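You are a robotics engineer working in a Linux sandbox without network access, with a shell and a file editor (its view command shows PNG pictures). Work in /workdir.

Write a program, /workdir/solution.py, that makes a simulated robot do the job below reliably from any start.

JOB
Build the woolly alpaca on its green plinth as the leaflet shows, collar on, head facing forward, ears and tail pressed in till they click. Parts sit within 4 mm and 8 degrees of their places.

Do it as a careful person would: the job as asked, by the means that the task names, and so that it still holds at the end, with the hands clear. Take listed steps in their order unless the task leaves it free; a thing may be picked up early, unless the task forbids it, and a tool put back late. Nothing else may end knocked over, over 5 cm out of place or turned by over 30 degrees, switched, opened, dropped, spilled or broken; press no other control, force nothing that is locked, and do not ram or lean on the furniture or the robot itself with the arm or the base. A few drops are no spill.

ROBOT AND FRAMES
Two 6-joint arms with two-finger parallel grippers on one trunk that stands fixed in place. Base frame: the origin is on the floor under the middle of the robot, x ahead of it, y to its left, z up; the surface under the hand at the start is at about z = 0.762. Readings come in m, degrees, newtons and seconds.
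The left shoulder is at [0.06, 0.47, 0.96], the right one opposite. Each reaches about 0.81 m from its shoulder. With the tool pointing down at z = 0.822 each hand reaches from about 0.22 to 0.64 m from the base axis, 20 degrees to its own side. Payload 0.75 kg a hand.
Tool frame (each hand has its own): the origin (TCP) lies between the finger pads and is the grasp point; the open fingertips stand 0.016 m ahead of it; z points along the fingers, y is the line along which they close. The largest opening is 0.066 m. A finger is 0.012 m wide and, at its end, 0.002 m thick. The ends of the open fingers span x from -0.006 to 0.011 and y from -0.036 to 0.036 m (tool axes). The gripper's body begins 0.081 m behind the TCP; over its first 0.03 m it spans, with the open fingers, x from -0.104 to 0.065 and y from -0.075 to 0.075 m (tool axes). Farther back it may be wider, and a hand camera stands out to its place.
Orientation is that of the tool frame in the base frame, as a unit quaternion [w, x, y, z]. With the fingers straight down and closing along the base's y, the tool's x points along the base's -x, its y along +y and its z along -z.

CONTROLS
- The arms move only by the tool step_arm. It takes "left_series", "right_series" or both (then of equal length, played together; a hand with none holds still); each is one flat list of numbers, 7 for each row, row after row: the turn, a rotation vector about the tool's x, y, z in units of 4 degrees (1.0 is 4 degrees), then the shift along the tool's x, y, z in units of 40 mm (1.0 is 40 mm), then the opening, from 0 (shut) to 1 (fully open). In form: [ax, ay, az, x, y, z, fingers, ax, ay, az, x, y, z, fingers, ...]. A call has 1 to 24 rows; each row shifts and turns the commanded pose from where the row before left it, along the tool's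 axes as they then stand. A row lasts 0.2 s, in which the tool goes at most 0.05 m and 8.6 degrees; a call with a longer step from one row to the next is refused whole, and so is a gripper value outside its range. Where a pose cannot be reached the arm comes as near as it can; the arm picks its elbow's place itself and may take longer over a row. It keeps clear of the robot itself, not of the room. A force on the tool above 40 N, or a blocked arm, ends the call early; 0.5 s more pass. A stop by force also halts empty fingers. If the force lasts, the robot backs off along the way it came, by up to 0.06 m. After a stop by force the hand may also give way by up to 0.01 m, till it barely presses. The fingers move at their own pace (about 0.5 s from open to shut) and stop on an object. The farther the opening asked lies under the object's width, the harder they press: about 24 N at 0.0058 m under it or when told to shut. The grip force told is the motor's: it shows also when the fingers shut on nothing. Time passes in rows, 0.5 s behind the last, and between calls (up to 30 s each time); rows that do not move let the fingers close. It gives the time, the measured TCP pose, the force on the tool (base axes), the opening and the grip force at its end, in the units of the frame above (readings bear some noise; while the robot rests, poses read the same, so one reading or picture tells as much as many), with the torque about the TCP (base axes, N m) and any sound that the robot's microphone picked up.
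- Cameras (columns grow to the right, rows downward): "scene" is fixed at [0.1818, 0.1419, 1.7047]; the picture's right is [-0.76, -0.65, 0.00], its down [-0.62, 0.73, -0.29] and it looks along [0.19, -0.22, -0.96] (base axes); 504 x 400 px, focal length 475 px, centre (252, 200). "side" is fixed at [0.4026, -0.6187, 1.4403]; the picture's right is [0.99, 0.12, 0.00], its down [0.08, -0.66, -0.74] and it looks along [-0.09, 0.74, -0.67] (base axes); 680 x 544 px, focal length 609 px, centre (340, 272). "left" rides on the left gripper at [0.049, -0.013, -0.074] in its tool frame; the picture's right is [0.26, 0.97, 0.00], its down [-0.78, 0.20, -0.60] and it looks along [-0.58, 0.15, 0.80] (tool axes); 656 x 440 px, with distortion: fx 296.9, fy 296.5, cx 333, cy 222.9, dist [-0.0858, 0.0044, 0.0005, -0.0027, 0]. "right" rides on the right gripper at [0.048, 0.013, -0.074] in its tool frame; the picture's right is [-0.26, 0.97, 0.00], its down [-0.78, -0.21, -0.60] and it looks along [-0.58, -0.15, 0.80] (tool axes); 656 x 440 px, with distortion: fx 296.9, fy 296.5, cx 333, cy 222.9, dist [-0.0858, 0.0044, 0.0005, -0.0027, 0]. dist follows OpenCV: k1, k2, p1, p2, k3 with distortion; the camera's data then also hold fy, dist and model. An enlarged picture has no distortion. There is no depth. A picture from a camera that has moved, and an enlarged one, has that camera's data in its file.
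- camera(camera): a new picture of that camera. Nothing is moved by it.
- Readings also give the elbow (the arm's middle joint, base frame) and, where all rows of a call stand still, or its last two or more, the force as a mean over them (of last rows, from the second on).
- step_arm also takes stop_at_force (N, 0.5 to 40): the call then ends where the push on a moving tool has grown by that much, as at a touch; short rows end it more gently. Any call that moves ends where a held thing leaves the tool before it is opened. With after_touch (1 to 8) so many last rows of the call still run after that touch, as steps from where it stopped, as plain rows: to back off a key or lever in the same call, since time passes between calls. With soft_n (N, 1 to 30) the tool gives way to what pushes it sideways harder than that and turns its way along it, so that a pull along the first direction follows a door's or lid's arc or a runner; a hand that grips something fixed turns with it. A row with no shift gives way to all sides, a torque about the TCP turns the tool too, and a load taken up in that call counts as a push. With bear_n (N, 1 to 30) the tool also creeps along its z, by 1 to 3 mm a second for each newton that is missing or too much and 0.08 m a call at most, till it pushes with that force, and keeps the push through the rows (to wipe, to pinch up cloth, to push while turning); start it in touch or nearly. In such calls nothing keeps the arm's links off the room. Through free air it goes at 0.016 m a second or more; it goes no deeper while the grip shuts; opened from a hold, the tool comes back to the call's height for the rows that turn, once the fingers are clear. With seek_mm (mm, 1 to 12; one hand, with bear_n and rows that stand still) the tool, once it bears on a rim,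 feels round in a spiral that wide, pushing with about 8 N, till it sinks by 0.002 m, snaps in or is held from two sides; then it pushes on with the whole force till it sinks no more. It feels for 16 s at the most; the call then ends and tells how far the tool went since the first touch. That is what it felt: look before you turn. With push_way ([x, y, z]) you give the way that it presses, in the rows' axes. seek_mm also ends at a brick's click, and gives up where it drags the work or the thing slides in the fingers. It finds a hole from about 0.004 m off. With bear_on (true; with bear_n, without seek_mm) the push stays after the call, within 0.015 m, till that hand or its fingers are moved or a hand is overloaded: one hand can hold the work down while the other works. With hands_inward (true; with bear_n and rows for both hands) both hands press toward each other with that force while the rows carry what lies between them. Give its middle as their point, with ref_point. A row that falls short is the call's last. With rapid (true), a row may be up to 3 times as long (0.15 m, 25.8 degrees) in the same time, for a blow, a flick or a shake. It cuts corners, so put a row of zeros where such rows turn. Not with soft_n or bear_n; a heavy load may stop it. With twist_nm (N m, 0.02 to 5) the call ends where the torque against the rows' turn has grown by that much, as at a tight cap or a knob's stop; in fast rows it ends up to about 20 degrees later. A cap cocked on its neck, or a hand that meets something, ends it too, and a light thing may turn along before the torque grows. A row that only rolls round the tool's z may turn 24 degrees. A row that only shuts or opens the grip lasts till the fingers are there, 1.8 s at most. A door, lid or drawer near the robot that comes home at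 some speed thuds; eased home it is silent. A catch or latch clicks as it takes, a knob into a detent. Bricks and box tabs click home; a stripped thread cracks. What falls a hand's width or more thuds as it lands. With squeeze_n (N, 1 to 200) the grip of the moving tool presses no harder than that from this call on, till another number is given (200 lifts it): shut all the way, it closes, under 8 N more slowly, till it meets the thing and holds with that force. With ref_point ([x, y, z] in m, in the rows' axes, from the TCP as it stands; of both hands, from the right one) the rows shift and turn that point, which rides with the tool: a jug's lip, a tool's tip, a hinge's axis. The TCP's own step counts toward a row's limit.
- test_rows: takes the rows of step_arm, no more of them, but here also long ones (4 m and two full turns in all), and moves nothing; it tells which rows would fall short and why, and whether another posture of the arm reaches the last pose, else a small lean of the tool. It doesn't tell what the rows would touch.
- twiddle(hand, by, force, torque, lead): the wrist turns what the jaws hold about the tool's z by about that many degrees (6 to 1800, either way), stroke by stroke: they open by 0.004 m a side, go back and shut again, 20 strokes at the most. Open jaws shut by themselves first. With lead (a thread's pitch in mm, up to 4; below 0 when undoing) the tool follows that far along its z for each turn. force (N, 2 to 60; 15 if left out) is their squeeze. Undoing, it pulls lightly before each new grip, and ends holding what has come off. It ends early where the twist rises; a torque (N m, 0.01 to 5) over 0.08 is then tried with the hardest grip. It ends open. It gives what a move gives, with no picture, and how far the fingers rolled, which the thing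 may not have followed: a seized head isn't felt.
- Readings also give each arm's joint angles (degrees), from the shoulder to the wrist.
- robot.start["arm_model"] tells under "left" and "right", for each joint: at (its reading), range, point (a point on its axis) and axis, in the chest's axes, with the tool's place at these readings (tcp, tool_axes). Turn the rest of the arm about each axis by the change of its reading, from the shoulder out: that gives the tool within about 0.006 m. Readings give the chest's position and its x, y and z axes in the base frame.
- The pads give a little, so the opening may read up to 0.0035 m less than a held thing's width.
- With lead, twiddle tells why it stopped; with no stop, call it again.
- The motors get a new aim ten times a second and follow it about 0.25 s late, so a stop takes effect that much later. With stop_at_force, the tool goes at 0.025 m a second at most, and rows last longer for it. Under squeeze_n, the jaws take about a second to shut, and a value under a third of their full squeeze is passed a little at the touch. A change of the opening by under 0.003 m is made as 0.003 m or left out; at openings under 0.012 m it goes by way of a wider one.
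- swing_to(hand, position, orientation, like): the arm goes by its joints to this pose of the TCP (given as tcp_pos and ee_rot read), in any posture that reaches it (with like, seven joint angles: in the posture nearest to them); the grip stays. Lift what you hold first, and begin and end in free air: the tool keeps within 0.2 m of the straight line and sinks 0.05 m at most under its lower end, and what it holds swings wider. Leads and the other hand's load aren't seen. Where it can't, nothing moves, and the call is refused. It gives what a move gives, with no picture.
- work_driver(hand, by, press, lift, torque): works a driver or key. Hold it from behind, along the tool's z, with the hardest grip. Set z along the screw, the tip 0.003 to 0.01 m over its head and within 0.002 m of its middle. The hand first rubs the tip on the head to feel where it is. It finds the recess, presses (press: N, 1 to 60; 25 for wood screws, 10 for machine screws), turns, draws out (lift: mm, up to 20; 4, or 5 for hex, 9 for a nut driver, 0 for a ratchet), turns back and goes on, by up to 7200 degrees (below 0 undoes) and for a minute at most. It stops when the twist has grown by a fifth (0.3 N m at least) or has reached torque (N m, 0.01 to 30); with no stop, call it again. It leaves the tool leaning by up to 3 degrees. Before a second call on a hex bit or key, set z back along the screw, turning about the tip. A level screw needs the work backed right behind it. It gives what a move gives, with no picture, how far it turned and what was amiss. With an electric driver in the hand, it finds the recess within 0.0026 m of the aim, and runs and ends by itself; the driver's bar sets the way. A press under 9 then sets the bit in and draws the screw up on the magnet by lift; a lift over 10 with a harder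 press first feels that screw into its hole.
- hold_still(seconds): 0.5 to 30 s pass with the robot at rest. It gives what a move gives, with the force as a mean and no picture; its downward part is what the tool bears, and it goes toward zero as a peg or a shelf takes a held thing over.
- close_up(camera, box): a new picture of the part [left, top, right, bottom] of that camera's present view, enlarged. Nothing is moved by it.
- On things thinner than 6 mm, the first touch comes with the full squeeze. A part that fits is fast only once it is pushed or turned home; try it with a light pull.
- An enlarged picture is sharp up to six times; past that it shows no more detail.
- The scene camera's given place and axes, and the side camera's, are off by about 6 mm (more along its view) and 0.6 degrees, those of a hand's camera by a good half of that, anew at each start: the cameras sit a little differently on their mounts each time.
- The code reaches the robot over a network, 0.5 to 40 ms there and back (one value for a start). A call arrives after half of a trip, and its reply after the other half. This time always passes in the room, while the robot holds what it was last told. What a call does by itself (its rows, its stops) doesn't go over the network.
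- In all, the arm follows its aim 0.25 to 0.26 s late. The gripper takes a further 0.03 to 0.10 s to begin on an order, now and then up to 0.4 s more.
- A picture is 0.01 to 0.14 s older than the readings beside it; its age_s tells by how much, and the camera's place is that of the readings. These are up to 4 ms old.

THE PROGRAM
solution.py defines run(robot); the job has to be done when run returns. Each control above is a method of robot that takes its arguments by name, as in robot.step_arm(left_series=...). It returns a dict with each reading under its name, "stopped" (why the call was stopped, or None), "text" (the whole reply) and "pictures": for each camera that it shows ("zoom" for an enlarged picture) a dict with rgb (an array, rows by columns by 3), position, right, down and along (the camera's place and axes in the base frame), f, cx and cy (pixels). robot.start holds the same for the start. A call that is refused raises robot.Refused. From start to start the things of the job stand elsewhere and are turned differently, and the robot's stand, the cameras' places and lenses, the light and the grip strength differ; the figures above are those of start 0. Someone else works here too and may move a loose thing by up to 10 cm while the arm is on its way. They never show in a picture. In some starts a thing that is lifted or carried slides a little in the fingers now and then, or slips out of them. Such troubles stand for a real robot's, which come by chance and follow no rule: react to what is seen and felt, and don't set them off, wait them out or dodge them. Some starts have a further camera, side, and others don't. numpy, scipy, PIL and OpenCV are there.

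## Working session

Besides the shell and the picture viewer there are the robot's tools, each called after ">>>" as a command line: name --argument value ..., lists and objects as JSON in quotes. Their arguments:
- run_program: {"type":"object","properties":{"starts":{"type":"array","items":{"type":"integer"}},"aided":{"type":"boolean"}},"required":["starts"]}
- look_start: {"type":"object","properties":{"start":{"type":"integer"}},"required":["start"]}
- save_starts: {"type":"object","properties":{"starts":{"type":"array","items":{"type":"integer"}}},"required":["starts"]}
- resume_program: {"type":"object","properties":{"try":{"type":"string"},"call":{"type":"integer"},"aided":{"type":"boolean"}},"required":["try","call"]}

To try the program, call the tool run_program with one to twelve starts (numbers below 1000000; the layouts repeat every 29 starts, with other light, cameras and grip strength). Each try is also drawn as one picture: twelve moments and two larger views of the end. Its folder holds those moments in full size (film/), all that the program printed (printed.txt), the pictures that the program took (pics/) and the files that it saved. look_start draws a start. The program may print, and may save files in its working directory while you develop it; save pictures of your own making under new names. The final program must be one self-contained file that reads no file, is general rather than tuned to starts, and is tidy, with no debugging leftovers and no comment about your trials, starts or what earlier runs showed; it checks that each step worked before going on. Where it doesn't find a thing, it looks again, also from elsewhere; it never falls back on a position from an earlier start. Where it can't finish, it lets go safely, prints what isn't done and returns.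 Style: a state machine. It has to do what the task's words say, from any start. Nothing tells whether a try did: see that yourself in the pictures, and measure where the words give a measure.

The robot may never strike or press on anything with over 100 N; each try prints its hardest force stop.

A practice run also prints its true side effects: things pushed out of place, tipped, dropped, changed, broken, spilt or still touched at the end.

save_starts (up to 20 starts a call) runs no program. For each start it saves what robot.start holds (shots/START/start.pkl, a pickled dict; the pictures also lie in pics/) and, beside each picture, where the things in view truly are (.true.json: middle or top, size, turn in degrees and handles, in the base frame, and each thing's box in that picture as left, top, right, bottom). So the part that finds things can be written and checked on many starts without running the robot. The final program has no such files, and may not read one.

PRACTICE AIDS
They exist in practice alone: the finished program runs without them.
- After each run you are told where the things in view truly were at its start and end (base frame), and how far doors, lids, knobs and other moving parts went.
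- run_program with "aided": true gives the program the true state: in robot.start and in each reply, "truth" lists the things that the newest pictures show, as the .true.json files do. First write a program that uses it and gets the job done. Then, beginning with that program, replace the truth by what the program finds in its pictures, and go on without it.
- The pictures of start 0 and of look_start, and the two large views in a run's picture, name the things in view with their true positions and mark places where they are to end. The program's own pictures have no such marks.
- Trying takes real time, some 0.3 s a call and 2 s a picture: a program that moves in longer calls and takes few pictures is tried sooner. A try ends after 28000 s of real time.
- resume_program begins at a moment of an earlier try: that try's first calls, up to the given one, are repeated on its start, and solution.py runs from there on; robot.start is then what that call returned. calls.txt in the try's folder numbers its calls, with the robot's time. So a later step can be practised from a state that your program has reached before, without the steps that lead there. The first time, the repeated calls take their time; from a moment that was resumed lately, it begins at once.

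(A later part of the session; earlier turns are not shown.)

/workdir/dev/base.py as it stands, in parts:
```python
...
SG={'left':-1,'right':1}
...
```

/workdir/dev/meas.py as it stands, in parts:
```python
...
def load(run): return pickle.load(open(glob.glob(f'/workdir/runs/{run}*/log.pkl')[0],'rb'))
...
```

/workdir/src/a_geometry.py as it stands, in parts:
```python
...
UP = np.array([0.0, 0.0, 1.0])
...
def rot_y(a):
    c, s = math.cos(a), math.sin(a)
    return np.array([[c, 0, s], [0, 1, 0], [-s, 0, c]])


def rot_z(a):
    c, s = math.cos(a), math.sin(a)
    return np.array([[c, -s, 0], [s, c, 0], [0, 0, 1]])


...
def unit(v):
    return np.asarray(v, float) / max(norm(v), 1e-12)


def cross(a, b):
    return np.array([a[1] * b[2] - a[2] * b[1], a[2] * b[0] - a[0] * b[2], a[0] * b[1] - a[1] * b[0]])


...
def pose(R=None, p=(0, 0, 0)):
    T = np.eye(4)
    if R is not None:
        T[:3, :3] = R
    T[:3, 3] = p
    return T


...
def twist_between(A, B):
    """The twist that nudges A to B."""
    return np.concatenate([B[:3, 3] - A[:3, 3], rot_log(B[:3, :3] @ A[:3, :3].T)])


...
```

View /workdir/start0/pics/000_side.png

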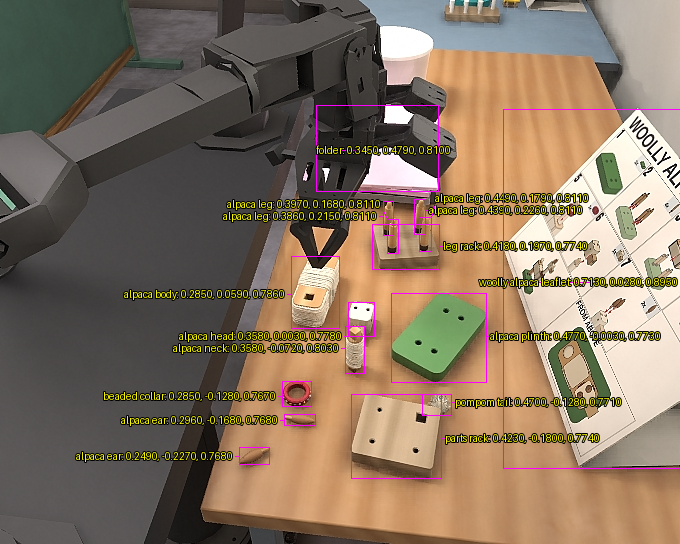

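View /workdir/start0/pics/000_right.png

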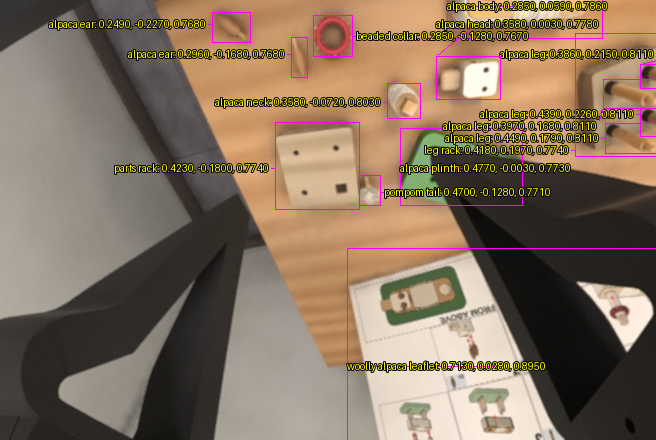

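View /workdir/lay0.png

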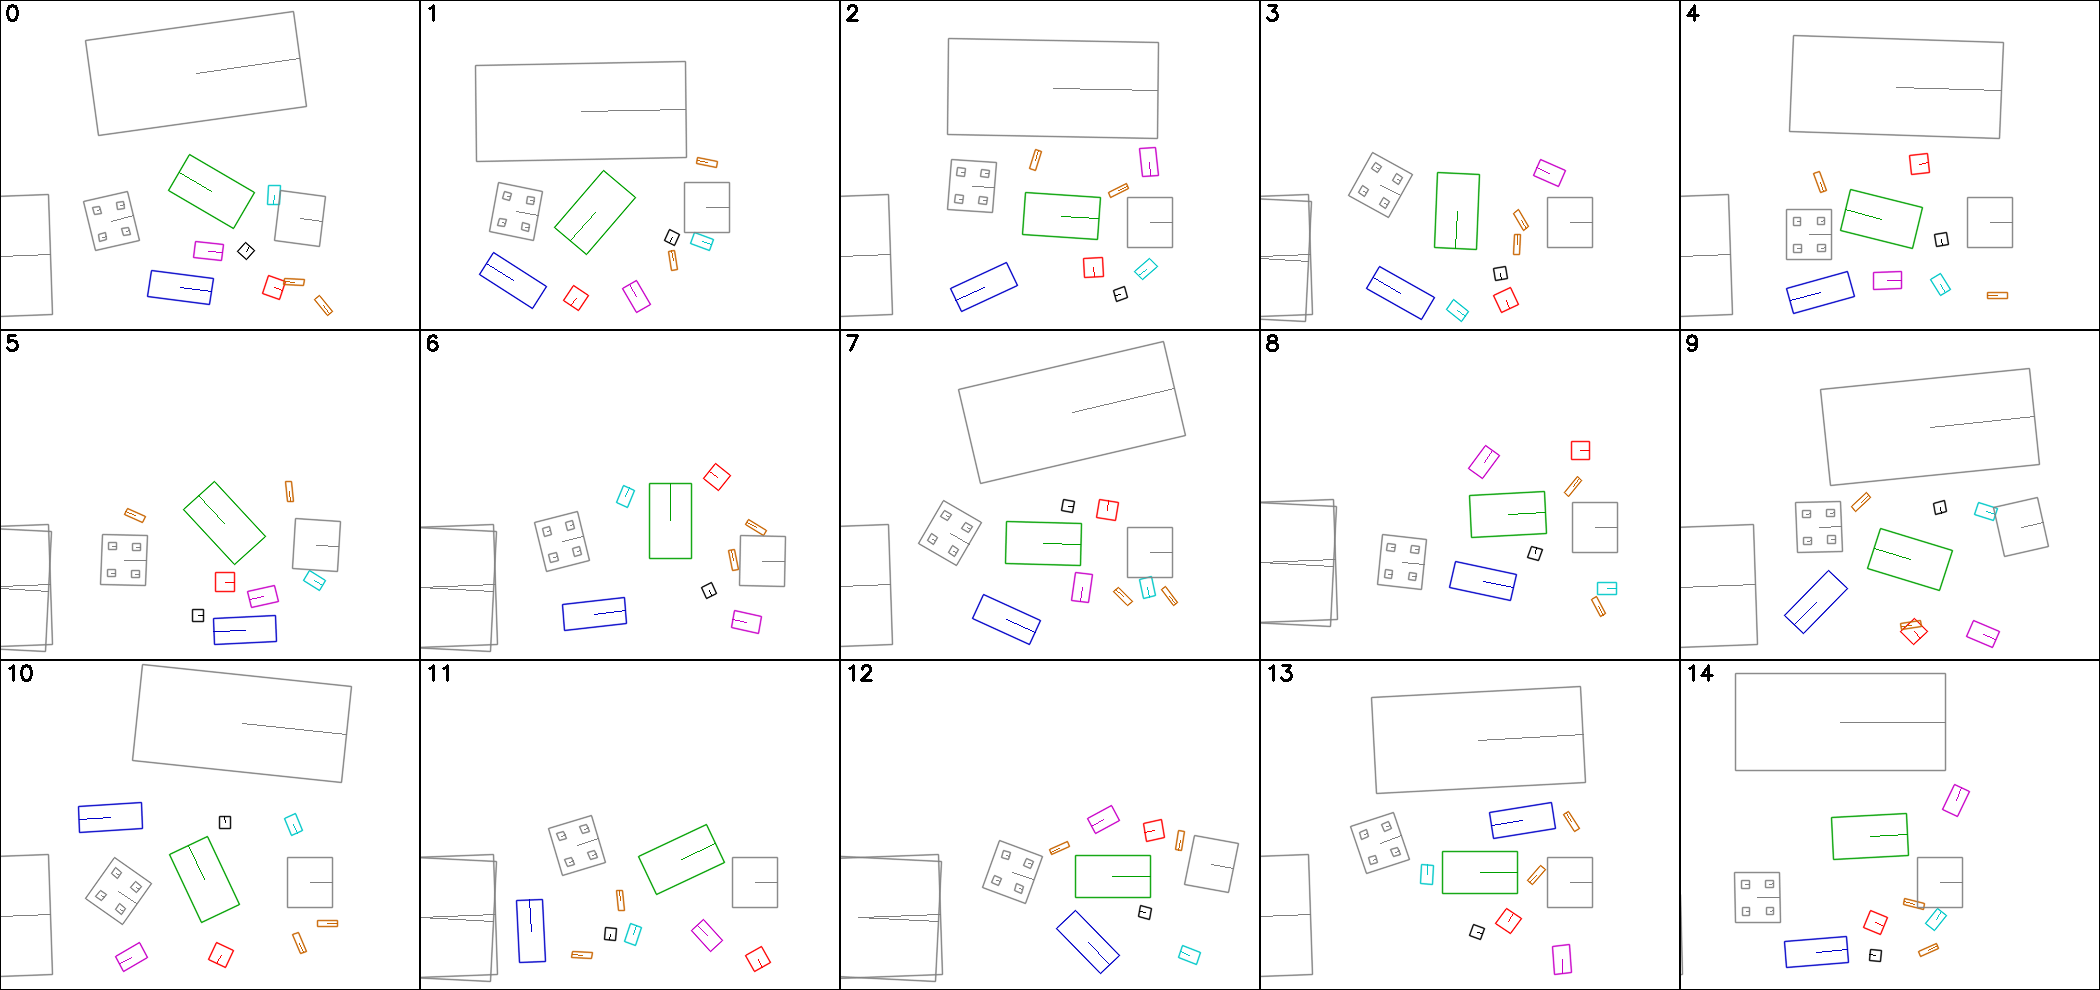

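```bash
cd /workdir; cat > dev/ana1.py <<'EOF'
import sys,pickle;sys.path.insert(0,'/workdir/dev')
exec(open('/workdir/src/a_geometry.py').read())
import base as B
np.set_printoptions(precision=2,suppress=True,linewidth=220)
from scipy.optimize import least_squares
D=pickle.load(open('dev/calib.pkl','rb'))
def chain(h,q):
    s=B.SG[h];p=np.array([0.06,-0.47*s,0.96]);P=[p];A=[s*UP];R=rot_z(s*q[0]);P.append(p);A.append(R[:,1]);R=R@rot_y(q[1])
    p=p+R@[0.05955,0,0.3];P.append(p);A.append(R[:,1]);R=R@rot_y(q[2]);p=p+R@[0,0,0.3]
    P.append(p);A.append(s*R[:,2]);R=R@rot_z(s*q[3]);P.append(p);A.append(R[:,1]);R=R@rot_y(q[4]);P.append(p);A.append(s*R[:,2]);R=R@rot_z(s*q[5])
    return np.array(P),np.array(A),pose(R,p+R@[0,0,0.1997])
def jac(h,q):
    P,A,T=chain(h,q);return np.vstack([np.cross(A,T[:3,3]-P).T,A.T])
for k,v in D.items():
    print(k);h=k[1];prev=None
    for q,qc,T0,T,sc,f,m in v:
        tw=twist_between(T0,T);dq=np.linalg.solve(jac(h,q),tw)
        print('%.2f'%sc,np.degrees(q).round(1),'lag',np.degrees(q-qc),'true-read',np.degrees(dq),'dir',np.sign(np.round(qc-prev,4)).astype(int) if prev is not None else '')
        prev=qc
EOF
python3 dev/ana1.py | head -72
```

```text
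('010_start0', 'right')
0.75 [ 53.    4.4 100.2   6.   61.8  -0.1] lag [ 0.01  0.14  0.9  -0.22  0.41 -0.08] true-read [-1.68 -0.56  0.73  2.8   1.13 -1.89] dir 
0.81 [ 60.    3.3 115.2   7.5  23.9   6.6] lag [-0.14 -0.13  0.17 -0.11  0.41 -0.22] true-read [-1.68 -0.38  0.81  4.87  0.81 -3.94] dir [ 1 -1  1  1 -1  1]
0.79 [ 55.3   9.1 103.1   3.5  54.9 -25.6] lag [ 0.22 -0.03  0.97  0.08  0.22  0.09] true-read [-1.76 -0.5   0.85  2.92  0.88 -2.14] dir [-1  1 -1 -1  1 -1]
0.71 [ 53.7  28.6  61.6  -4.4  98.9 -68.1] lag [ 0.09 -0.16  1.48  0.17 -0.35  0.39] true-read [-1.65 -0.06 -0.11  2.32  1.7  -1.4 ] dir [-1  1 -1 -1  1 -1]
0.76 [39.3 11.7 86.9 18.3 75.5 45.8] lag [ 0.05  0.1   0.14 -0.13  0.   -0.21] true-read [-1.21  0.03 -0.33  2.2   1.89 -1.01] dir [-1 -1  1  1 -1  1]
0.70 [ 68.6  21.2  83.7  -5.8  68.3 114.6] lag [ 0.14 -0.18  1.58  0.42 -0.18 -0.34] true-read [-0.97 -0.1  -0.16  1.89  1.84 -1.02] dir [ 1  1 -1 -1 -1  1]
0.72 [  48.9  -15.8  151.6   69.5   -6.  -115.2] lag [ 0.01  1.28 -0.53 -0.07  0.59 -0.52] true-read [-3.59  0.12 -0.16 -6.25  4.23  5.95] dir [-1 -1  1  1 -1 -1]
0.49 [ 31.8   8.8 105.2   0.3  40.6 -36.2] lag [-0.03  0.03  1.18  0.3  -0.18 -0.1 ] true-read [-1.89  0.1  -0.03  3.95  1.31 -3.1 ] dir [-1  1 -1 -1  1  1]
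0.49 [ 41.8  14.1 106.6   0.8  16.2 -74.9] lag [-0.26  0.1   0.35  0.44  0.13 -0.81] true-read [-2.08  0.35 -0.46  8.44  1.69 -7.62] dir [ 1  1  1  1 -1 -1]
0.72 [57.9 30.4 69.  -2.9 60.  87.2] lag [ 0.14 -0.07  1.78 -0.1  -0.74 -0.09] true-read [-1.01 -0.08 -0.05  2.13  1.49 -0.8 ] dir [ 1  1 -1 -1  1  1]
0.63 [ 44.6  10.7 100.9  -4.9  55.2  11.5] lag [-0.04  0.06  0.05  0.19  0.25 -0.41] true-read [-1.45 -0.22  0.25  2.55  1.2  -1.47] dir [-1 -1  1 -1 -1 -1]
0.75 [ 51.4 -15.  125.3  15.7  43.   49.1] lag [-0.34  0.07  0.1  -0.14  0.4  -0.7 ] true-read [-0.97 -0.4   0.37  2.03  1.21 -0.87] dir [ 1 -1  1  1 -1  1]
0.66 [  42.    11.5  103.1    2.3   23.9 -118.1] lag [0.08 0.31 1.16 0.05 0.03 0.06] true-read [-1.74  0.53 -1.34  4.65  2.84 -3.69] dir [-1  1 -1 -1 -1 -1]
0.63 [  30.9   14.9   95.7    6.5   47.9 -122.3] lag [ 0.03 -0.2   1.55 -0.14 -0.56 -0.15] true-read [-1.64  0.74 -1.8   2.65  3.11 -1.87] dir [-1  1 -1  1  1 -1]
0.73 [  49.1   23.9   74.1   -8.6   66.5 -112.8] lag [ 0.19  0.36  0.82  0.33 -0.22 -0.19] true-read [-1.55  0.61 -1.31  2.63  2.43 -1.72] dir [ 1  1 -1 -1  1  1]
0.75 [56.4 31.1 63.5 -8.6 75.4 28.3] lag [-0.2  -0.09  1.6   0.04 -0.55 -0.36] true-read [-1.25 -0.75  1.22  2.28  0.59 -1.08] dir [ 1  1 -1  1  1  1]
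0.71 [58.6 31.5 63.1 -8.5 75.8 28.6] lag [-0.    0.31  1.2   0.14 -0.15 -0.06] true-read [-1.31 -0.85  1.38  2.35  0.48 -1.19] dir [1 0 0 0 0 0]
0.77 [54.4 31.4 63.  -8.5 75.5 28.6] lag [-0.2   0.21  1.1   0.14 -0.45 -0.06] true-read [-1.2  -0.67  1.09  2.21  0.66 -1.01] dir [-1  0  0  0  0  0]
0.73 [56.7 31.5 62.9 -8.6 75.7 28.7] lag [ 0.1   0.31  1.    0.04 -0.25  0.04] true-read [-1.23 -0.79  1.26  2.18  0.58 -0.91] dir [1 0 0 0 0 0]
0.72 [56.7 33.2 62.9 -8.7 75.7 28.7] lag [ 0.1   0.01  1.   -0.06 -0.25  0.04] true-read [-1.21 -0.97  1.5   2.21  0.33 -1.01] dir [0 1 0 0 0 0]
0.76 [56.7 31.  62.9 -8.7 75.9 28.8] lag [ 0.1   1.81  1.   -0.06 -0.05  0.14] true-read [-1.25 -0.68  1.13  2.26  0.61 -1.09] dir [ 0 -1  0  0  0  0]
0.75 [56.7 31.4 62.9 -8.7 76.  28.8] lag [ 0.1   0.21  1.   -0.06  0.05  0.14] true-read [-1.21 -0.83  1.31  2.23  0.52 -1.04] dir [0 1 0 0 0 0]
0.72 [56.7 31.4 64.6 -8.6 75.6 28.8] lag [ 0.1   0.21  0.7   0.04 -0.35  0.14] true-read [-1.27 -0.71  1.14  2.28  0.65 -1.17] dir [0 0 1 0 0 0]
0.75 [56.7 31.4 61.1 -8.6 75.9 28.8] lag [ 0.1   0.21  1.2   0.04 -0.05  0.14] true-read [-1.27 -0.7   1.14  2.32  0.67 -1.08] dir [ 0  0 -1  0  0  0]
0.75 [56.7 31.5 62.5 -8.5 75.8 28.8] lag [ 0.1   0.31  0.6   0.14 -0.15  0.14] true-read [-1.23 -0.74  1.2   2.24  0.56 -1.05] dir [0 0 1 0 0 0]
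0.73 [56.7 31.7 62.6 -6.8 76.1 28.8] lag [ 0.1   0.51  0.7  -0.16  0.15  0.14] true-read [-1.29 -0.8   1.27  2.28  0.58 -1.15] dir [0 0 0 1 0 0]
0.75 [ 56.7  31.7  62.5 -10.2  76.   28.5] lag [ 0.1   0.51  0.6   0.44  0.05 -0.16] true-read [-1.29 -0.79  1.28  2.38  0.52 -1.1 ] dir [ 0  0  0 -1  0  0]
0.75 [56.7 31.8 62.5 -8.5 76.1 28.4] lag [ 0.1   0.61  0.6   0.14  0.15 -0.26] true-read [-1.25 -0.73  1.18  2.29  0.59 -1.07] dir [0 0 0 1 0 0]
0.73 [56.7 31.8 62.6 -8.4 77.5 28.4] lag [ 0.1   0.61  0.7   0.24 -0.45 -0.26] true-read [-1.23 -0.9   1.48  2.21  0.29 -1.04] dir [0 0 0 0 1 0]
0.76 [56.6 31.8 62.6 -8.5 74.6 28.5] lag [-0.    0.61  0.7   0.14  0.65 -0.16] true-read [-1.25 -0.74  1.22  2.3   0.57 -1.1 ] dir [ 0  0  0  0 -1  0]
0.75 [56.6 31.8 62.6 -8.4 75.2 28.4] lag [-0.    0.61  0.7   0.24 -0.75 -0.26] true-read [-1.28 -0.81  1.35  2.32  0.48 -1.11] dir [0 0 0 0 1 0]
0.75 [56.6 31.8 62.6 -8.4 75.9 30.2] lag [-0.    0.61  0.7   0.24 -0.05 -0.46] true-read [-1.26 -0.76  1.26  2.28  0.53 -1.1 ] dir [0 0 0 0 0 1]
0.73 [56.6 31.8 62.6 -8.5 76.  26.9] lag [-0.    0.61  0.7   0.14  0.05  0.24] true-read [-1.29 -0.68  1.07  2.35  0.69 -1.17] dir [ 0  0  0  0  0 -1]
0.75 [56.6 31.8 62.6 -8.6 75.7 28.5] lag [-0.    0.61  0.7   0.04 -0.25 -0.16] true-read [-1.25 -0.81  1.33  2.28  0.5  -1.09] dir [0 0 0 0 0 1]
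('010_start0', 'left')
0.86 [ 53.5  36.9  54.8   2.8  82.9 -20.7] lag [0.1  0.17 1.09 0.01 0.42 0.1 ] true-read [ 0.62  0.34 -0.9  -2.57  0.59 -0.77] dir 
0.72 [ 39.3  -2.5 127.7  -3.   20.3  -2.6] lag [-0.26  1.47 -0.02  0.95  0.19 -1.29] true-read [ 0.8  -0.37  0.09 -2.72  0.31 -0.85] dir [-1 -1  1 -1 -1  1]
0.76 [ 58.1  13.2 107.7  -0.9  14.3 125. ] lag [-0.01  0.24  0.69 -0.26  0.3   0.01] true-read [ 1.43 -0.04 -0.09 -5.14  0.36  2.17] dir [ 1  1 -1  1 -1  1]
0.43 [ 40.7  15.2  93.6  -8.8  28.1 -62.9] lag [ 0.08  0.15  1.06  0.16 -0.16 -0.13] true-read [ 0.87  0.16 -1.28 -2.47  1.62 -1.05] dir [-1  1 -1 -1  1 -1]
0.75 [ 57.8   7.9 101.1  -3.5  27.8 129. ] lag [ 0.01  0.21  0.23 -0.51  0.09  0.48] true-read [ 1.46  0.18 -0.47 -4.07  0.64  0.99] dir [ 1 -1  1  1 -1  1]
0.72 [57.3 22.4 71.7  1.5 80.5 29.4] lag [ 0.07  0.15  1.14  0.02 -0.26  0.26] true-read [ 0.83  0.   -0.33 -2.72  0.36 -0.56] dir [-1  1 -1  1  1 -1]
0.76 [ 48.4   8.9  88.2  -6.4  68.7 -57.7] lag [0.16 0.03 0.27 0.2  0.27 0.04] true-read [ 0.51  0.52 -1.2  -2.27  0.79 -1.21] dir [-1 -1  1 -1 -1 -1]
0.70 [ 55.9   6.8  94.2  -5.2  80.3 -58.1] lag [-0.04 -0.13  0.29  0.03 -0.3   0.2 ] true-read [ 0.57  0.58 -1.29 -2.52  0.82 -1.03] dir [ 1 -1  1  1  1 -1]
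0.82 [ 47.3  15.5  92.7  19.3  42.3 102.2] lag [ 0.03  0.01  1.06 -0.08  0.18 -0.07] true-read [ 1.45 -0.08 -0.23 -3.88  0.19  0.76] dir [-1  1 -1  1 -1  1]
0.81 [ 50.8  10.6  99.1   4.   57.2 -36.2] lag [-0.16  0.02  0.35  0.07 -0.32  0.61] true-read [ 0.51  0.03 -0.32 -2.45  0.31 -1.1 ] dir [ 1 -1  1 -1  1 -1]
0.73 [ 58.3  -5.9 108.4  -8.7  69.3  62.4] lag [-0.17 -0.09  0.35  0.29 -0.09 -0.03] true-read [ 1.27 -0.22 -0.26 -2.81  0.5  -0.27] dir [ 1 -1  1 -1  1  1]
0.77 [  46.    23.6   91.5    5.9   28.1 -114.9] lag [ 0.21  0.16  1.08 -0.37  0.12  0.6 ] true-read [ 0.93  0.19 -0.84 -3.04  0.81 -0.35] dir [-1  1 -1  1 -1 -1]
0.69 [  42.5   28.8   60.5   -7.    80.6 -137.4] lag [ 0.14  0.14  1.3   0.12 -0.45  0.3 ] true-read [ 1.44  0.68 -1.54 -3.23  0.89 -0.2 ] dir [-1  1 -1 -1  1 -1]
0.77 [ 67.   36.4  51.5  -4.5  90.8 129. ] lag [-0.13  0.11  1.23  0.   -0.53 -0.19] true-read [ 1.23  1.11 -2.1  -2.92  1.35 -0.3 ] dir [ 1  1 -1  1  1  1]
0.77 [ 51.1  35.   54.5   1.2  79.1 108.4] lag [ 0.06  0.11  0.9  -0.03 -0.21  0.17] true-read [ 1.48  0.27 -0.78 -3.33  0.59  0.12] dir [-1 -1  1  1 -1 -1]
0.69 [ 51.1  46.3  49.1 -11.6  69.3 -70.8] lag [0.08 0.28 1.01 0.13 0.25 0.38] true-read [ 0.75  0.9  -2.14 -2.39  1.44 -1.09] dir [-1  1 -1 -1 -1 -1]
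0.68 [ 53.   46.6  48.7 -11.7  69.2 -71.3] lag [-0.02  0.58  0.61  0.03  0.15 -0.12] true-read [ 0.82  0.94 -2.27 -2.59  1.63 -0.98] dir [1 0 0 0 0 0]
0.68 [ 48.8  46.7  48.7 -11.7  69.  -71.3] lag [-0.22  0.68  0.61  0.03 -0.05 -0.12] true-read [ 0.8   0.92 -2.19 -2.53  1.41 -1.08] dir [-1  0  0  0  0  0]
0.69 [ 51.1  46.7  49.1 -11.7  68.7 -70.9] lag [ 0.08  0.68  1.01  0.03 -0.35  0.28] true-read [ 0.75  0.8  -1.91 -2.45  1.19 -1.1 ] dir [1 0 0 0 0 0]
0.69 [ 51.1  48.3  48.7 -11.7  69.  -71. ] lag [ 0.08  0.28  0.61  0.03 -0.05  0.18] true-read [ 0.73  0.95 -2.3  -2.4   1.52 -1.19] dir [0 1 0 0 0 0]
0.71 [ 51.1  46.1  48.7 -11.6  68.9 -71.1] lag [ 0.08  2.08  0.61  0.13 -0.15  0.08] true-read [ 0.76  0.95 -2.23 -2.45  1.42 -1.12] dir [ 0 -1  0  0  0  0]
0.70 [ 51.1  46.5  48.6 -11.6  69.  -71.3] lag [ 0.08  0.48  0.51  0.13 -0.05 -0.12] true-read [ 0.71  1.05 -2.41 -2.36  1.54 -1.21] dir [0 1 0 0 0 0]
0.71 [ 51.   46.7  49.7 -11.6  69.1 -71.4] lag [-0.02  0.68 -0.39  0.13  0.05 -0.22] true-read [ 0.8   0.83 -2.04 -2.52  1.33 -1.01] dir [0 0 1 0 0 0]
0.64 [ 51.   47.   46.  -11.6  69.5 -71.2] lag [-0.02  0.98 -0.09  0.13  0.45 -0.02] true-read [ 0.79  1.08 -2.55 -2.5   1.67 -1.11] dir [ 0  0 -1  0  0  0]
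0.71 [ 51.   47.1  47.6 -11.6  69.5 -71.3] lag [-0.02  1.08 -0.49  0.13  0.45 -0.12] true-read [ 0.74  0.92 -2.18 -2.44  1.34 -1.1 ] dir [0 0 1 0 0 0]
0.68 [ 51.   47.1  47.8 -10.   69.4 -71.3] lag [-0.02  1.08 -0.29 -0.27  0.35 -0.12] true-read [ 0.74  0.89 -2.09 -2.48  1.33 -1.1 ] dir [0 0 0 1 0 0]
0.69 [ 51.   47.1  47.8 -13.4  69.5 -71.3] lag [-0.02  1.08 -0.29  0.33  0.45 -0.12] true-read [ 0.75  1.09 -2.59 -2.41  1.7  -1.25] dir [ 0  0  0 -1  0  0]
0.70 [ 51.   47.1  47.8 -12.   69.5 -71.3] lag [-0.02  1.08 -0.29 -0.27  0.45 -0.12] true-read [ 0.75  1.06 -2.46 -2.43  1.59 -1.17] dir [0 0 0 1 0 0]
0.70 [ 51.   47.1  48.2 -12.   70.8 -70.9] lag [-0.02  1.08  0.11 -0.27 -0.25  0.28] true-read [ 0.79  1.   -2.33 -2.51  1.5  -1.08] dir [0 0 0 0 1 0]
0.66 [ 51.   47.1  48.4 -12.   67.6 -70.9] lag [-0.02  1.08  0.31 -0.27  0.55  0.28] true-read [ 0.72  1.05 -2.47 -2.37  1.63 -1.29] dir [ 0  0  0  0 -1  0]
0.70 [ 51.   47.1  48.4 -11.9  68.8 -71.1] lag [-0.02  1.08  0.31 -0.17 -0.25  0.08] true-read [ 0.77  0.94 -2.17 -2.47  1.35 -1.08] dir [0 0 0 0 1 0]
0.69 [ 51.   47.1  48.2 -11.7  69.4 -69.5] lag [-0.02  1.08  0.11  0.03  0.35 -0.32] true-read [ 0.74  0.97 -2.24 -2.43  1.44 -1.18] dir [0 0 0 0 0 1]
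0.70 [ 51.   47.1  48.4 -11.7  69.1 -73.1] lag [-0.02  1.08  0.31  0.03  0.05  0.08] true-read [ 0.75  0.93 -2.19 -2.43  1.36 -1.07] dir [ 0  0  0  0  0 -1]
0.68 [ 51.   47.1  48.3 -11.7  69.4 -71.6] lag [-0.02  1.08  0.21  0.03  0.35 -0.42] true-read [ 0.75  0.89 -2.07 -2.43  1.26 -1.12] dir [0 0 0 0 0 1]
('010_start4', 'right')
0.71 [53.   4.5 99.8  6.1 62.   0.1] lag [ 0.01  0.24  0.5  -0.12  0.61  0.12] true-read [ 1.18  1.55 -1.66 -2.13 -0.96  2.54] dir 
```

```bash
cd /workdir; cat > dev/ana2.py <<'EOF'
src=open('dev/ana1.py').read().split('for k,v in D.items()')[0];exec(src)
def grav(h,q):
    P,A,T=chain(h,q)
    coms=[(P[1]+P[2])/2,(P[2]+P[3])/2,P[3]+0.1*T[:3,2]];m=[0.8,0.6,0.8];own=[1,2,5]
    return np.array([sum(mm*9.81*np.dot(A[j],np.cross(c-P[j],-UP)) for c,mm,o in zip(coms,m,own) if o>=j) for j in range(6)])
def feats(h,q,dirn,kinds):
    P,A,T=chain(h,q);J=jac(h,q);F=[];N=[]
    def rotabout(ax,p): return np.r_[np.cross(ax,T[:3,3]-p),ax]
    if 'off' in kinds: F+=list(J.T*DEG);N+=['q%d'%i for i in range(6)]
    if 'mount' in kinds:
        F+=[np.r_[T[:3,i]*MM*3,0,0,0] for i in range(3)]+[rotabout(T[:3,i],T[:3,3]+T[:3,:3]@[.048,0,-.074])*DEG*.4 for i in range(3)];N+=list('xyzabc')
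    if 'sag' in kinds:
        g=grav(h,q);F+=[J[:,j]*g[j]*DEG*(.2 if j<3 else 1) for j in (1,2,3,4)];N+=['g1','g2','g3','g4']
    if 'gain' in kinds:
        F+=[J[:,j]*(q[j]-[.9,.3,1.5,0,1,0][j])*DEG for j in range(6)];N+=['k%d'%i for i in range(6)]
    if 'harm' in kinds:
        F+=[J[:,j]*f(q[j])*DEG*.5 for j in range(6) for f in (np.sin,np.cos)];N+=[a+str(i) for i in range(6) for a in 'sc']
    if 'back' in kinds:
        F+=[J[:,j]*dirn[j]*DEG*.2 for j in range(6)];N+=['b%d'%i for i in range(6)]
    if 'base' in kinds:
        F+=[np.r_[np.eye(3)[i]*MM*2,0,0,0] for i in range(3)]+[rotabout(np.eye(3)[i],P[0])*DEG*.3 for i in range(2)];N+=list('XYZAB')
    if 'dh' in kinds:
        for j in range(1,6):
            u=unit(np.cross(A[j],A[j-1])) if j!=2 else unit(P[2]-P[1]);w=np.cross(A[j],u)
            F+=[rotabout(u,P[j])*DEG*.3,np.r_[u*MM,0,0,0],np.r_[w*MM,0,0,0],np.r_[A[j]*MM,0,0,0]];N+=[a+str(j) for a in 'tuwa']
    return np.array(F).T,N
W=1/np.array([.5*MM]*3+[.15*DEG]*3)
for kinds in (['mount'],['off'],['off','mount'],['off','mount','sag'],['off','mount','sag','back'],['off','mount','sag','gain'],['off','mount','sag','harm'],['off','mount','sag','base'],['off','mount','sag','dh'],['off','mount','sag','dh','base','gain','back']):
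  print(kinds)
  for k,v in D.items():
    h=k[1];X=[];Y=[];prev=v[0][1]
    for q,qc,T0,T,sc,f,m in v[:16]:
        F,N=feats(h,q,np.sign(qc-prev),kinds);prev=qc
        if sc>.55: X.append(F*W[:,None]);Y.append(twist_between(T0,T)*W)
    X=np.array(X);Y=np.array(Y);n=X.shape[2]
    def sol(i): 
        A=X[i].reshape(-1,n);return np.linalg.solve(A.T@A+np.eye(n)*.3,A.T@Y[i].ravel())
    x=sol(np.arange(len(X)));loo=np.array([Y[i]-X[i]@sol(np.arange(len(X))!=i) for i in range(len(X))])/W/np.repeat([MM,DEG],3)
    print('  ',k,len(X),'loo rms',np.sqrt((loo**2).mean(0)),' '.join('%s=%.2f'%a for a in zip(N,x)) if n<=22 else '')
EOF
python3 dev/ana2.py
```

```text
['mount']
   ('010_start0', 'right') 14 loo rms [2.75 5.4  1.97 0.94 2.02 0.6 ] x=1.23 y=-0.66 z=-0.28 a=-2.19 b=0.64 c=2.91
   ('010_start0', 'left') 15 loo rms [2.51 2.92 1.34 1.43 1.78 0.9 ] x=0.51 y=1.45 z=-0.49 a=-0.85 b=-0.18 c=6.63
   ('010_start4', 'right') 16 loo rms [2.49 5.05 1.89 0.69 1.74 0.67] x=-3.14 y=0.59 z=1.51 a=1.26 b=-0.63 c=0.64
   ('010_start4', 'left') 16 loo rms [1.45 2.51 0.94 0.38 0.57 0.3 ] x=-1.38 y=0.35 z=0.45 a=0.89 b=0.42 c=0.80
['off']
   ('010_start0', 'right') 14 loo rms [2.1  1.61 0.94 0.29 0.4  0.28] q0=-1.36 q1=-0.09 q2=-0.04 q3=2.40 q4=1.61 q5=-1.35
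   ('010_start0', 'left') 15 loo rms [2.15 1.78 0.76 0.21 0.23 0.14] q0=1.02 q1=0.12 q2=-0.46 q3=-2.88 q4=0.37 q5=-0.42
   ('010_start4', 'right') 16 loo rms [6.16 4.55 2.28 0.39 0.29 0.1 ] q0=1.34 q1=0.99 q2=-0.92 q3=-2.42 q4=-0.99 q5=2.78
   ('010_start4', 'left') 16 loo rms [3.55 2.77 1.23 0.15 0.22 0.09] q0=-0.47 q1=0.23 q2=-0.02 q3=1.02 q4=0.06 q5=-1.25
['off', 'mount']
   ('010_start0', 'right') 14 loo rms [0.92 1.14 0.77 0.17 0.3  0.18] q0=-1.29 q1=0.12 q2=-0.33 q3=2.29 q4=1.76 q5=-1.07 x=0.92 y=-0.46 z=0.00 a=-0.66 b=-0.79 c=-0.38
   ('010_start0', 'left') 15 loo rms [0.93 0.56 0.47 0.13 0.2  0.07] q0=1.01 q1=0.60 q2=-0.57 q3=-2.83 q4=0.08 q5=-0.41 x=0.62 y=0.63 z=-1.21 a=0.27 b=-0.41 c=0.09
   ('010_start4', 'right') 16 loo rms [0.66 0.71 0.98 0.22 0.24 0.11] q0=1.13 q1=-0.20 q2=0.08 q3=-2.14 q4=-1.06 q5=2.12 x=-2.73 y=0.34 z=1.76 a=0.00 b=0.30 c=0.81
   ('010_start4', 'left') 16 loo rms [0.51 0.48 0.62 0.08 0.13 0.09] q0=-0.47 q1=-0.27 q2=0.48 q3=0.94 q4=-0.02 q5=-1.05 x=-1.67 y=0.15 z=0.44 a=0.17 b=0.53 c=0.40
['off', 'mount', 'sag']
   ('010_start0', 'right') 14 loo rms [0.97 1.05 0.63 0.17 0.29 0.18] q0=-1.30 q1=0.38 q2=0.41 q3=2.31 q4=1.82 q5=-1.09 x=0.92 y=-0.48 z=-0.02 a=-0.62 b=-0.87 c=-0.38 g1=-0.18 g2=-1.23 g3=0.13 g4=0.01
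   ('010_start0', 'left') 15 loo rms [0.92 0.52 0.39 0.13 0.21 0.07] q0=1.01 q1=0.78 q2=-0.24 q3=-2.84 q4=0.07 q5=-0.41 x=0.62 y=0.63 z=-1.22 a=0.28 b=-0.42 c=0.09 g1=-0.13 g2=-0.54 g3=0.38 g4=0.15
   ('010_start4', 'right') 16 loo rms [0.68 0.75 0.84 0.25 0.24 0.1 ] q0=1.13 q1=-0.86 q2=1.26 q3=-2.13 q4=-1.10 q5=2.12 x=-2.76 y=0.33 z=2.12 a=0.05 b=0.45 c=0.81 g1=0.41 g2=-1.76 g3=0.36 g4=0.71
   ('010_start4', 'left') 16 loo rms [0.51 0.51 0.67 0.1  0.14 0.09] q0=-0.47 q1=-0.40 q2=0.22 q3=0.94 q4=0.01 q5=-1.05 x=-1.66 y=0.15 z=0.50 a=0.17 b=0.56 c=0.40 g1=0.09 g2=0.41 g3=0.25 g4=-0.07
['off', 'mount', 'sag', 'back']
   ('010_start0', 'right') 14 loo rms [1.08 1.17 0.65 0.18 0.29 0.18] q0=-1.29 q1=0.43 q2=0.41 q3=2.30 q4=1.79 q5=-1.08 x=0.96 y=-0.50 z=-0.12 a=-0.64 b=-0.87 c=-0.38 g1=-0.19 g2=-1.23 g3=0.31 g4=-0.12 b0=-0.04 b1=-0.21 b2=-0.33 b3=0.19 b4=-0.31 b5=-0.23
   ('010_start0', 'left') 15 loo rms [0.91 0.46 0.38 0.14 0.21 0.08] q0=1.00 q1=0.81 q2=-0.46 q3=-2.84 q4=0.03 q5=-0.41 x=0.65 y=0.63 z=-1.28 a=0.29 b=-0.40 c=0.09 g1=-0.13 g2=-0.23 g3=0.38 g4=0.30 b0=-0.18 b1=0.11 b2=0.17 b3=-0.03 b4=0.24 b5=-0.01
   ('010_start4', 'right') 16 loo rms [0.72 0.84 0.91 0.24 0.24 0.11] q0=1.13 q1=-0.81 q2=1.16 q3=-2.14 q4=-1.09 q5=2.12 x=-2.76 y=0.33 z=2.12 a=0.03 b=0.46 c=0.81 g1=0.37 g2=-1.60 g3=0.12 g4=0.63 b0=-0.03 b1=0.09 b2=0.05 b3=-0.26 b4=-0.07 b5=0.19
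   ('010_start4', 'left') 16 loo rms [0.51 0.54 0.7  0.11 0.16 0.11] q0=-0.47 q1=-0.34 q2=0.19 q3=0.95 q4=0.02 q5=-1.06 x=-1.66 y=0.14 z=0.49 a=0.18 b=0.56 c=0.41 g1=0.04 g2=0.45 g3=0.14 g4=-0.13 b0=-0.02 b1=0.02 b2=-0.09 b3=-0.11 b4=-0.15 b5=-0.05
['off', 'mount', 'sag', 'gain']
   ('010_start0', 'right') 14 loo rms [1.08 0.96 0.64 0.16 0.28 0.25] q0=-1.29 q1=0.38 q2=0.08 q3=2.29 q4=1.86 q5=-1.10 x=0.92 y=-0.48 z=0.04 a=-0.64 b=-0.87 c=-0.38 g1=-0.18 g2=-0.80 g3=0.49 g4=-0.01 k0=-0.08 k1=0.13 k2=0.12 k3=0.22 k4=0.06 k5=-0.01
   ('010_start0', 'left') 15 loo rms [0.74 0.39 0.44 0.15 0.2  0.1 ] q0=1.01 q1=0.15 q2=-0.38 q3=-2.82 q4=0.00 q5=-0.42 x=0.68 y=0.63 z=-1.25 a=0.27 b=-0.39 c=0.10 g1=0.44 g2=-0.38 g3=0.34 g4=0.41 k0=-0.47 k1=-0.35 k2=0.21 k3=-0.11 k4=0.27 k5=0.00
   ('010_start4', 'right') 16 loo rms [0.59 1.1  0.95 0.28 0.3  0.08] q0=1.12 q1=-0.50 q2=1.15 q3=-2.10 q4=-1.08 q5=2.13 x=-2.76 y=0.34 z=2.10 a=0.07 b=0.46 c=0.81 g1=0.10 g2=-1.57 g3=-0.15 g4=0.48 k0=0.01 k1=0.28 k2=-0.03 k3=-0.49 k4=-0.12 k5=0.02
   ('010_start4', 'left') 16 loo rms [0.6  0.47 0.73 0.09 0.13 0.11] q0=-0.47 q1=-0.31 q2=-0.04 q3=0.95 q4=0.21 q5=-1.06 x=-1.65 y=0.15 z=0.51 a=0.16 b=0.55 c=0.41 g1=0.00 g2=0.82 g3=-0.77 g4=-0.94 k0=-0.09 k1=-0.02 k2=-0.13 k3=-0.65 k4=-0.50 k5=-0.02
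['off', 'mount', 'sag', 'harm']
   ('010_start0', 'right') 14 loo rms [1.28 1.01 0.7  0.19 0.3  0.17] 
   ('010_start0', 'left') 15 loo rms [0.75 0.37 0.46 0.15 0.2  0.1 ] 
   ('010_start4', 'right') 16 loo rms [0.61 0.86 0.95 0.28 0.29 0.08] 
   ('010_start4', 'left') 16 loo rms [0.6  0.43 0.7  0.1  0.14 0.11] 
['off', 'mount', 'sag', 'base']
   ('010_start0', 'right') 14 loo rms [0.66 0.41 0.7  0.12 0.21 0.1 ] q0=-0.54 q1=-0.36 q2=0.64 q3=2.13 q4=1.64 q5=-0.40 x=0.87 y=-0.17 z=0.30 a=-0.57 b=-0.87 c=-0.14 g1=-0.03 g2=-0.97 g3=-0.06 g4=0.08 X=2.76 Y=-1.53 Z=0.59 A=-0.83 B=0.71
   ('010_start0', 'left') 15 loo rms [0.72 0.37 0.39 0.11 0.18 0.05] q0=0.84 q1=-0.56 q2=0.16 q3=-2.71 q4=-0.03 q5=-0.56 x=0.63 y=0.69 z=-0.93 a=0.28 b=-0.43 c=0.15 g1=0.08 g2=-0.21 g3=0.26 g4=0.17 X=0.20 Y=-1.30 Z=0.15 A=1.83 B=0.92
   ('010_start4', 'right') 16 loo rms [0.59 0.56 0.86 0.22 0.22 0.07] q0=0.75 q1=-0.92 q2=0.69 q3=-2.31 q4=-1.13 q5=1.82 x=-2.70 y=0.20 z=2.07 a=0.07 b=0.31 c=0.71 g1=0.19 g2=-1.61 g3=-0.25 g4=0.63 X=-2.21 Y=0.24 Z=0.63 A=-1.76 B=2.42
   ('010_start4', 'left') 16 loo rms [0.45 0.41 0.36 0.08 0.13 0.06] q0=-0.40 q1=-0.43 q2=0.43 q3=1.27 q4=-0.17 q5=-1.04 x=-1.68 y=0.13 z=0.76 a=0.32 b=0.51 c=0.40 g1=0.04 g2=0.26 g3=0.09 g4=0.18 X=0.58 Y=0.56 Z=0.75 A=1.12 B=-0.79
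['off', 'mount', 'sag', 'dh']
   ('010_start0', 'right') 14 loo rms [0.91 1.08 0.8  0.12 0.3  0.11] 
   ('010_start0', 'left') 15 loo rms [0.97 0.47 0.4  0.11 0.21 0.06] 
   ('010_start4', 'right') 16 loo rms [0.48 1.05 0.98 0.21 0.29 0.08] 
   ('010_start4', 'left') 16 loo rms [0.47 0.51 0.82 0.1  0.14 0.06] 
['off', 'mount', 'sag', 'dh', 'base', 'gain', 'back']
   ('010_start0', 'right') 14 loo rms [0.79 0.54 0.83 0.11 0.26 0.12] 
   ('010_start0', 'left') 15 loo rms [0.73 0.38 0.41 0.11 0.19 0.06] 
   ('010_start4', 'right') 16 loo rms [0.61 0.82 1.03 0.21 0.3  0.07] 
   ('010_start4', 'left') 16 loo rms [0.46 0.45 0.35 0.06 0.13 0.06] 
```

```bash
cd /workdir; cat > dev/ana3.py <<'EOF'
src=open('dev/ana2.py').read().split('def feats')[0];exec(src)
np.set_printoptions(precision=3)
for k,v in D.items():
    h=k[1];X=[];Y=[];G=[]
    for q,qc,T0,T,sc,f,m in v:
        X.append(np.degrees(q-qc));Y.append(jac(h,q).T@np.r_[f,m]);G.append(grav(h,q))
    X,Y,G=map(np.array,(X,Y,G));print(k)
    for j in range(6):
        A=np.c_[X[:,j],G[:,j],np.ones(len(X))];x=np.linalg.lstsq(A,Y[:,j],rcond=None)[0]
        print('  ',j,'K Nm/deg, grav, const',x,'res %.3f'%np.std(Y[:,j]-A@x),'tau range %.2f %.2f'%(Y[:,j].min(),Y[:,j].max()),'g %.2f %.2f'%(G[:,j].min(),G[:,j].max()))
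EOF
python3 dev/ana3.py; python3 -c "
import pickle
L=pickle.load(open('/workdir/runs/010_start0/log.pkl','rb'))
for l in L[10:13]:
    print(l[0],{k:(v if k!='pictures' else {a:{c:d for c,d in b.items() if c!='rgb'} for a,b in v.items()}) for k,v in l[2].items() if k!='truth'})
"
```

```text
('010_start0', 'right')
   0 K Nm/deg, grav, const [-0.768  0.     0.082] res 0.278 tau range -0.53 0.75 g 0.00 0.00
   1 K Nm/deg, grav, const [ 0.166  0.072 -0.468] res 0.512 tau range -1.37 1.08 g 2.39 7.11
   2 K Nm/deg, grav, const [ 1.583 -0.529  0.968] res 0.682 tau range -1.42 1.78 g 2.82 3.47
   3 K Nm/deg, grav, const [ 0.149 -0.017  0.029] res 0.082 tau range -0.18 0.18 g -0.24 0.13
   4 K Nm/deg, grav, const [-0.023 -0.924  0.592] res 0.574 tau range -0.67 1.39 g -0.12 0.54
   5 K Nm/deg, grav, const [ 0.016  0.    -0.003] res 0.025 tau range -0.08 0.04 g -0.00 0.00
('010_start0', 'left')
   0 K Nm/deg, grav, const [ 0.447  0.    -0.002] res 0.302 tau range -0.69 0.61 g 0.00 0.00
   1 K Nm/deg, grav, const [ 0.113 -0.055  0.28 ] res 0.567 tau range -1.09 1.08 g 3.78 8.06
   2 K Nm/deg, grav, const [ 0.68  0.14 -0.44] res 0.837 tau range -1.66 1.95 g 3.09 3.60
   3 K Nm/deg, grav, const [ 0.02   0.047 -0.014] res 0.094 tau range -0.23 0.15 g -0.17 0.17
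   4 K Nm/deg, grav, const [ 0.577 -0.697  0.44 ] res 0.612 tau range -1.64 1.38 g -0.02 0.55
   5 K Nm/deg, grav, const [ 0.006  0.    -0.003] res 0.027 tau range -0.06 0.06 g -0.00 0.00
('010_start4', 'right')
   0 K Nm/deg, grav, const [0.076 0.    0.034] res 0.279 tau range -0.70 0.61 g 0.00 0.00
   1 K Nm/deg, grav, const [ 0.311  0.295 -1.803] res 0.308 tau range -0.82 0.94 g 2.37 7.66
   2 K Nm/deg, grav, const [  0.707   3.132 -10.339] res 0.507 tau range -1.27 1.63 g 2.78 3.52
   3 K Nm/deg, grav, const [0.008 0.06  0.017] res 0.097 tau range -0.20 0.21 g -0.23 0.07
   4 K Nm/deg, grav, const [-0.028  0.636 -0.006] res 0.503 tau range -0.57 1.15 g -0.12 0.53
   5 K Nm/deg, grav, const [ 0.005  0.    -0.004] res 0.027 tau range -0.08 0.04 g -0.00 0.00
('010_start4', 'left')
   0 K Nm/deg, grav, const [ 0.193  0.    -0.079] res 0.248 tau range -0.55 0.62 g 0.00 0.00
   1 K Nm/deg, grav, const [ 0.373  0.246 -1.602] res 0.629 tau range -1.13 1.41 g 3.80 7.32
   2 K Nm/deg, grav, const [ 1.468  0.163 -0.81 ] res 0.853 tau range -1.25 2.12 g 3.10 3.58
   3 K Nm/deg, grav, const [ 0.088  0.032 -0.016] res 0.110 tau range -0.20 0.22 g -0.17 0.12
   4 K Nm/deg, grav, const [-0.294 -1.067  0.657] res 0.618 tau range -0.80 1.37 g -0.02 0.53
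   5 K Nm/deg, grav, const [ 0.013  0.    -0.005] res 0.023 tau range -0.05 0.03 g -0.00 0.00
step_arm {'stopped': None, 'text': "clock: 5.9\nleft_tcp_pos: [0.2013, 0.5, 1.0787]\nleft_ee_rot: [-0.002, 0.001, 1.0, 0.001]\nleft_ft_force: [1.8, 0.2, 2.3]\nleft_moment: [0.0, -0.1, -0.02]\nleft_gripper_width: 0.0659\nleft_grip_force: 0.0\nleft_joint angles: [-11.7, -40.7, 0.0, 120.7, -0.2, 100.2, -11.9]\nleft_elbow: [-0.087, 0.439, 1.2263]\nright_tcp_pos: [0.2915, -0.3724, 1.1183]\nright_ee_rot: [0.172, -0.228, 0.957, 0.047]\nright_ft_force: [-1.1, -0.1, -3.0]\nright_moment: [-0.01, 0.04, 0.01]\nright_gripper_width: 0.0659\nright_grip_force: 0.0\nright_joint angles: [20.7, -32.8, 0.0, 111.1, 2.8, 81.2, -6.0]\nright_elbow: [-0.045, -0.51, 1.2439]\nright joints allow a turn about the tool's z of: [180.0, -170.0]\nchest position: [-0.0, -0.0003, 0.96]\nchest axes: [[1.0, 0.0, 0.0], [0.0, 1.0, 0.0], [0.0, 0.0, 1.0]]", 'clock': 5.9, 'left_tcp_pos': [0.2013, 0.5, 1.0787], 'left_ee_rot': [-0.002, 0.001, 1.0, 0.001], 'left_ft_force': [1.8, 0.2, 2.3], 'left_moment': [0.0, -0.1, -0.02], 'left_gripper_width': 0.0659, 'left_grip_force': 0.0, 'left_joint angles': [-11.7, -40.7, 0.0, 120.7, -0.2, 100.2, -11.9], 'left_elbow': [-0.087, 0.439, 1.2263], 'right_tcp_pos': [0.2915, -0.3724, 1.1183], 'right_ee_rot': [0.172, -0.228, 0.957, 0.047], 'right_ft_force': [-1.1, -0.1, -3.0], 'right_moment': [-0.01, 0.04, 0.01], 'right_gripper_width': 0.0659, 'right_grip_force': 0.0, 'right_joint angles': [20.7, -32.8, 0.0, 111.1, 2.8, 81.2, -6.0], 'right_elbow': [-0.045, -0.51, 1.2439], "right joints allow a turn about the tool's z of": [180.0, -170.0], 'chest position': [-0.0, -0.0003, 0.96], 'chest axes': [[1.0, 0.0, 0.0], [0.0, 1.0, 0.0], [0.0, 0.0, 1.0]], 'pictures': {}}
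step_arm {'stopped': None, 'text': "clock: 8.1\nleft_tcp_pos: [0.2007, 0.4998, 1.0784]\nleft_ee_rot: [-0.002, 0.001, 1.0, 0.001]\nleft_ft_force: [2.5, -0.4, 1.4]\nleft_moment: [-0.01, -0.12, -0.03]\nleft_gripper_width: 0.0659\nleft_grip_force: 0.2\nleft_joint angles: [-11.7, -40.7, 0.0, 120.7, -0.2, 100.2, -11.9]\nleft_elbow: [-0.087, 0.439, 1.2263]\nright_tcp_pos: [0.2977, -0.1236, 0.9851]\nright_ee_rot: [0.083, -0.425, 0.896, 0.096]\nright_ft_force: [-2.3, -3.5, -0.9]\nright_moment: [-0.13, 0.04, 0.04]\nright_gripper_width: 0.0659\nright_grip_force: 0.0\nright_joint angles: [53.0, 4.4, 0.0, 100.2, 6.0, 61.8, -0.1]\nright_elbow: [0.1099, -0.4039, 1.2541]\nright joints allow a turn about the tool's z of: [170.0, -170.0]\nchest position: [-0.0, -0.0003, 0.96]\nchest axes: [[1.0, 0.0, 0.0], [0.0, 1.0, 0.0], [0.0, 0.0, 1.0]]", 'clock': 8.1, 'left_tcp_pos': [0.2007, 0.4998, 1.0784], 'left_ee_rot': [-0.002, 0.001, 1.0, 0.001], 'left_ft_force': [2.5, -0.4, 1.4], 'left_moment': [-0.01, -0.12, -0.03], 'left_gripper_width': 0.0659, 'left_grip_force': 0.2, 'left_joint angles': [-11.7, -40.7, 0.0, 120.7, -0.2, 100.2, -11.9], 'left_elbow': [-0.087, 0.439, 1.2263], 'right_tcp_pos': [0.2977, -0.1236, 0.9851], 'right_ee_rot': [0.083, -0.425, 0.896, 0.096], 'right_ft_force': [-2.3, -3.5, -0.9], 'right_moment': [-0.13, 0.04, 0.04], 'right_gripper_width': 0.0659, 'right_grip_force': 0.0, 'right_joint angles': [53.0, 4.4, 0.0, 100.2, 6.0, 61.8, -0.1], 'right_elbow': [0.1099, -0.4039, 1.2541], "right joints allow a turn about the tool's z of": [170.0, -170.0], 'chest position': [-0.0, -0.0003, 0.96], 'chest axes': [[1.0, 0.0, 0.0], [0.0, 1.0, 0.0], [0.0, 0.0, 1.0]], 'pictures': {}}
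camera {'stopped': None, 'text': 'taken', 'taken': '', 'pictures': {'right': {'position': array([ 0.2528, -0.1696,  1.0459]), 'right': array([-0.5928,  0.7898,  0.1577]), 'down': array([0.6032, 0.3058, 0.7366]), 'along': array([ 0.5335,  0.5318, -0.6576]), 'f': 296.9, 'cx': 333.0, 'cy': 222.9, 'fy': 296.5, 'dist': array([-0.0858,  0.0044,  0.0005, -0.0027,  0.    ]), 'model': 'radial', 'age_s': 0.023}}}
```

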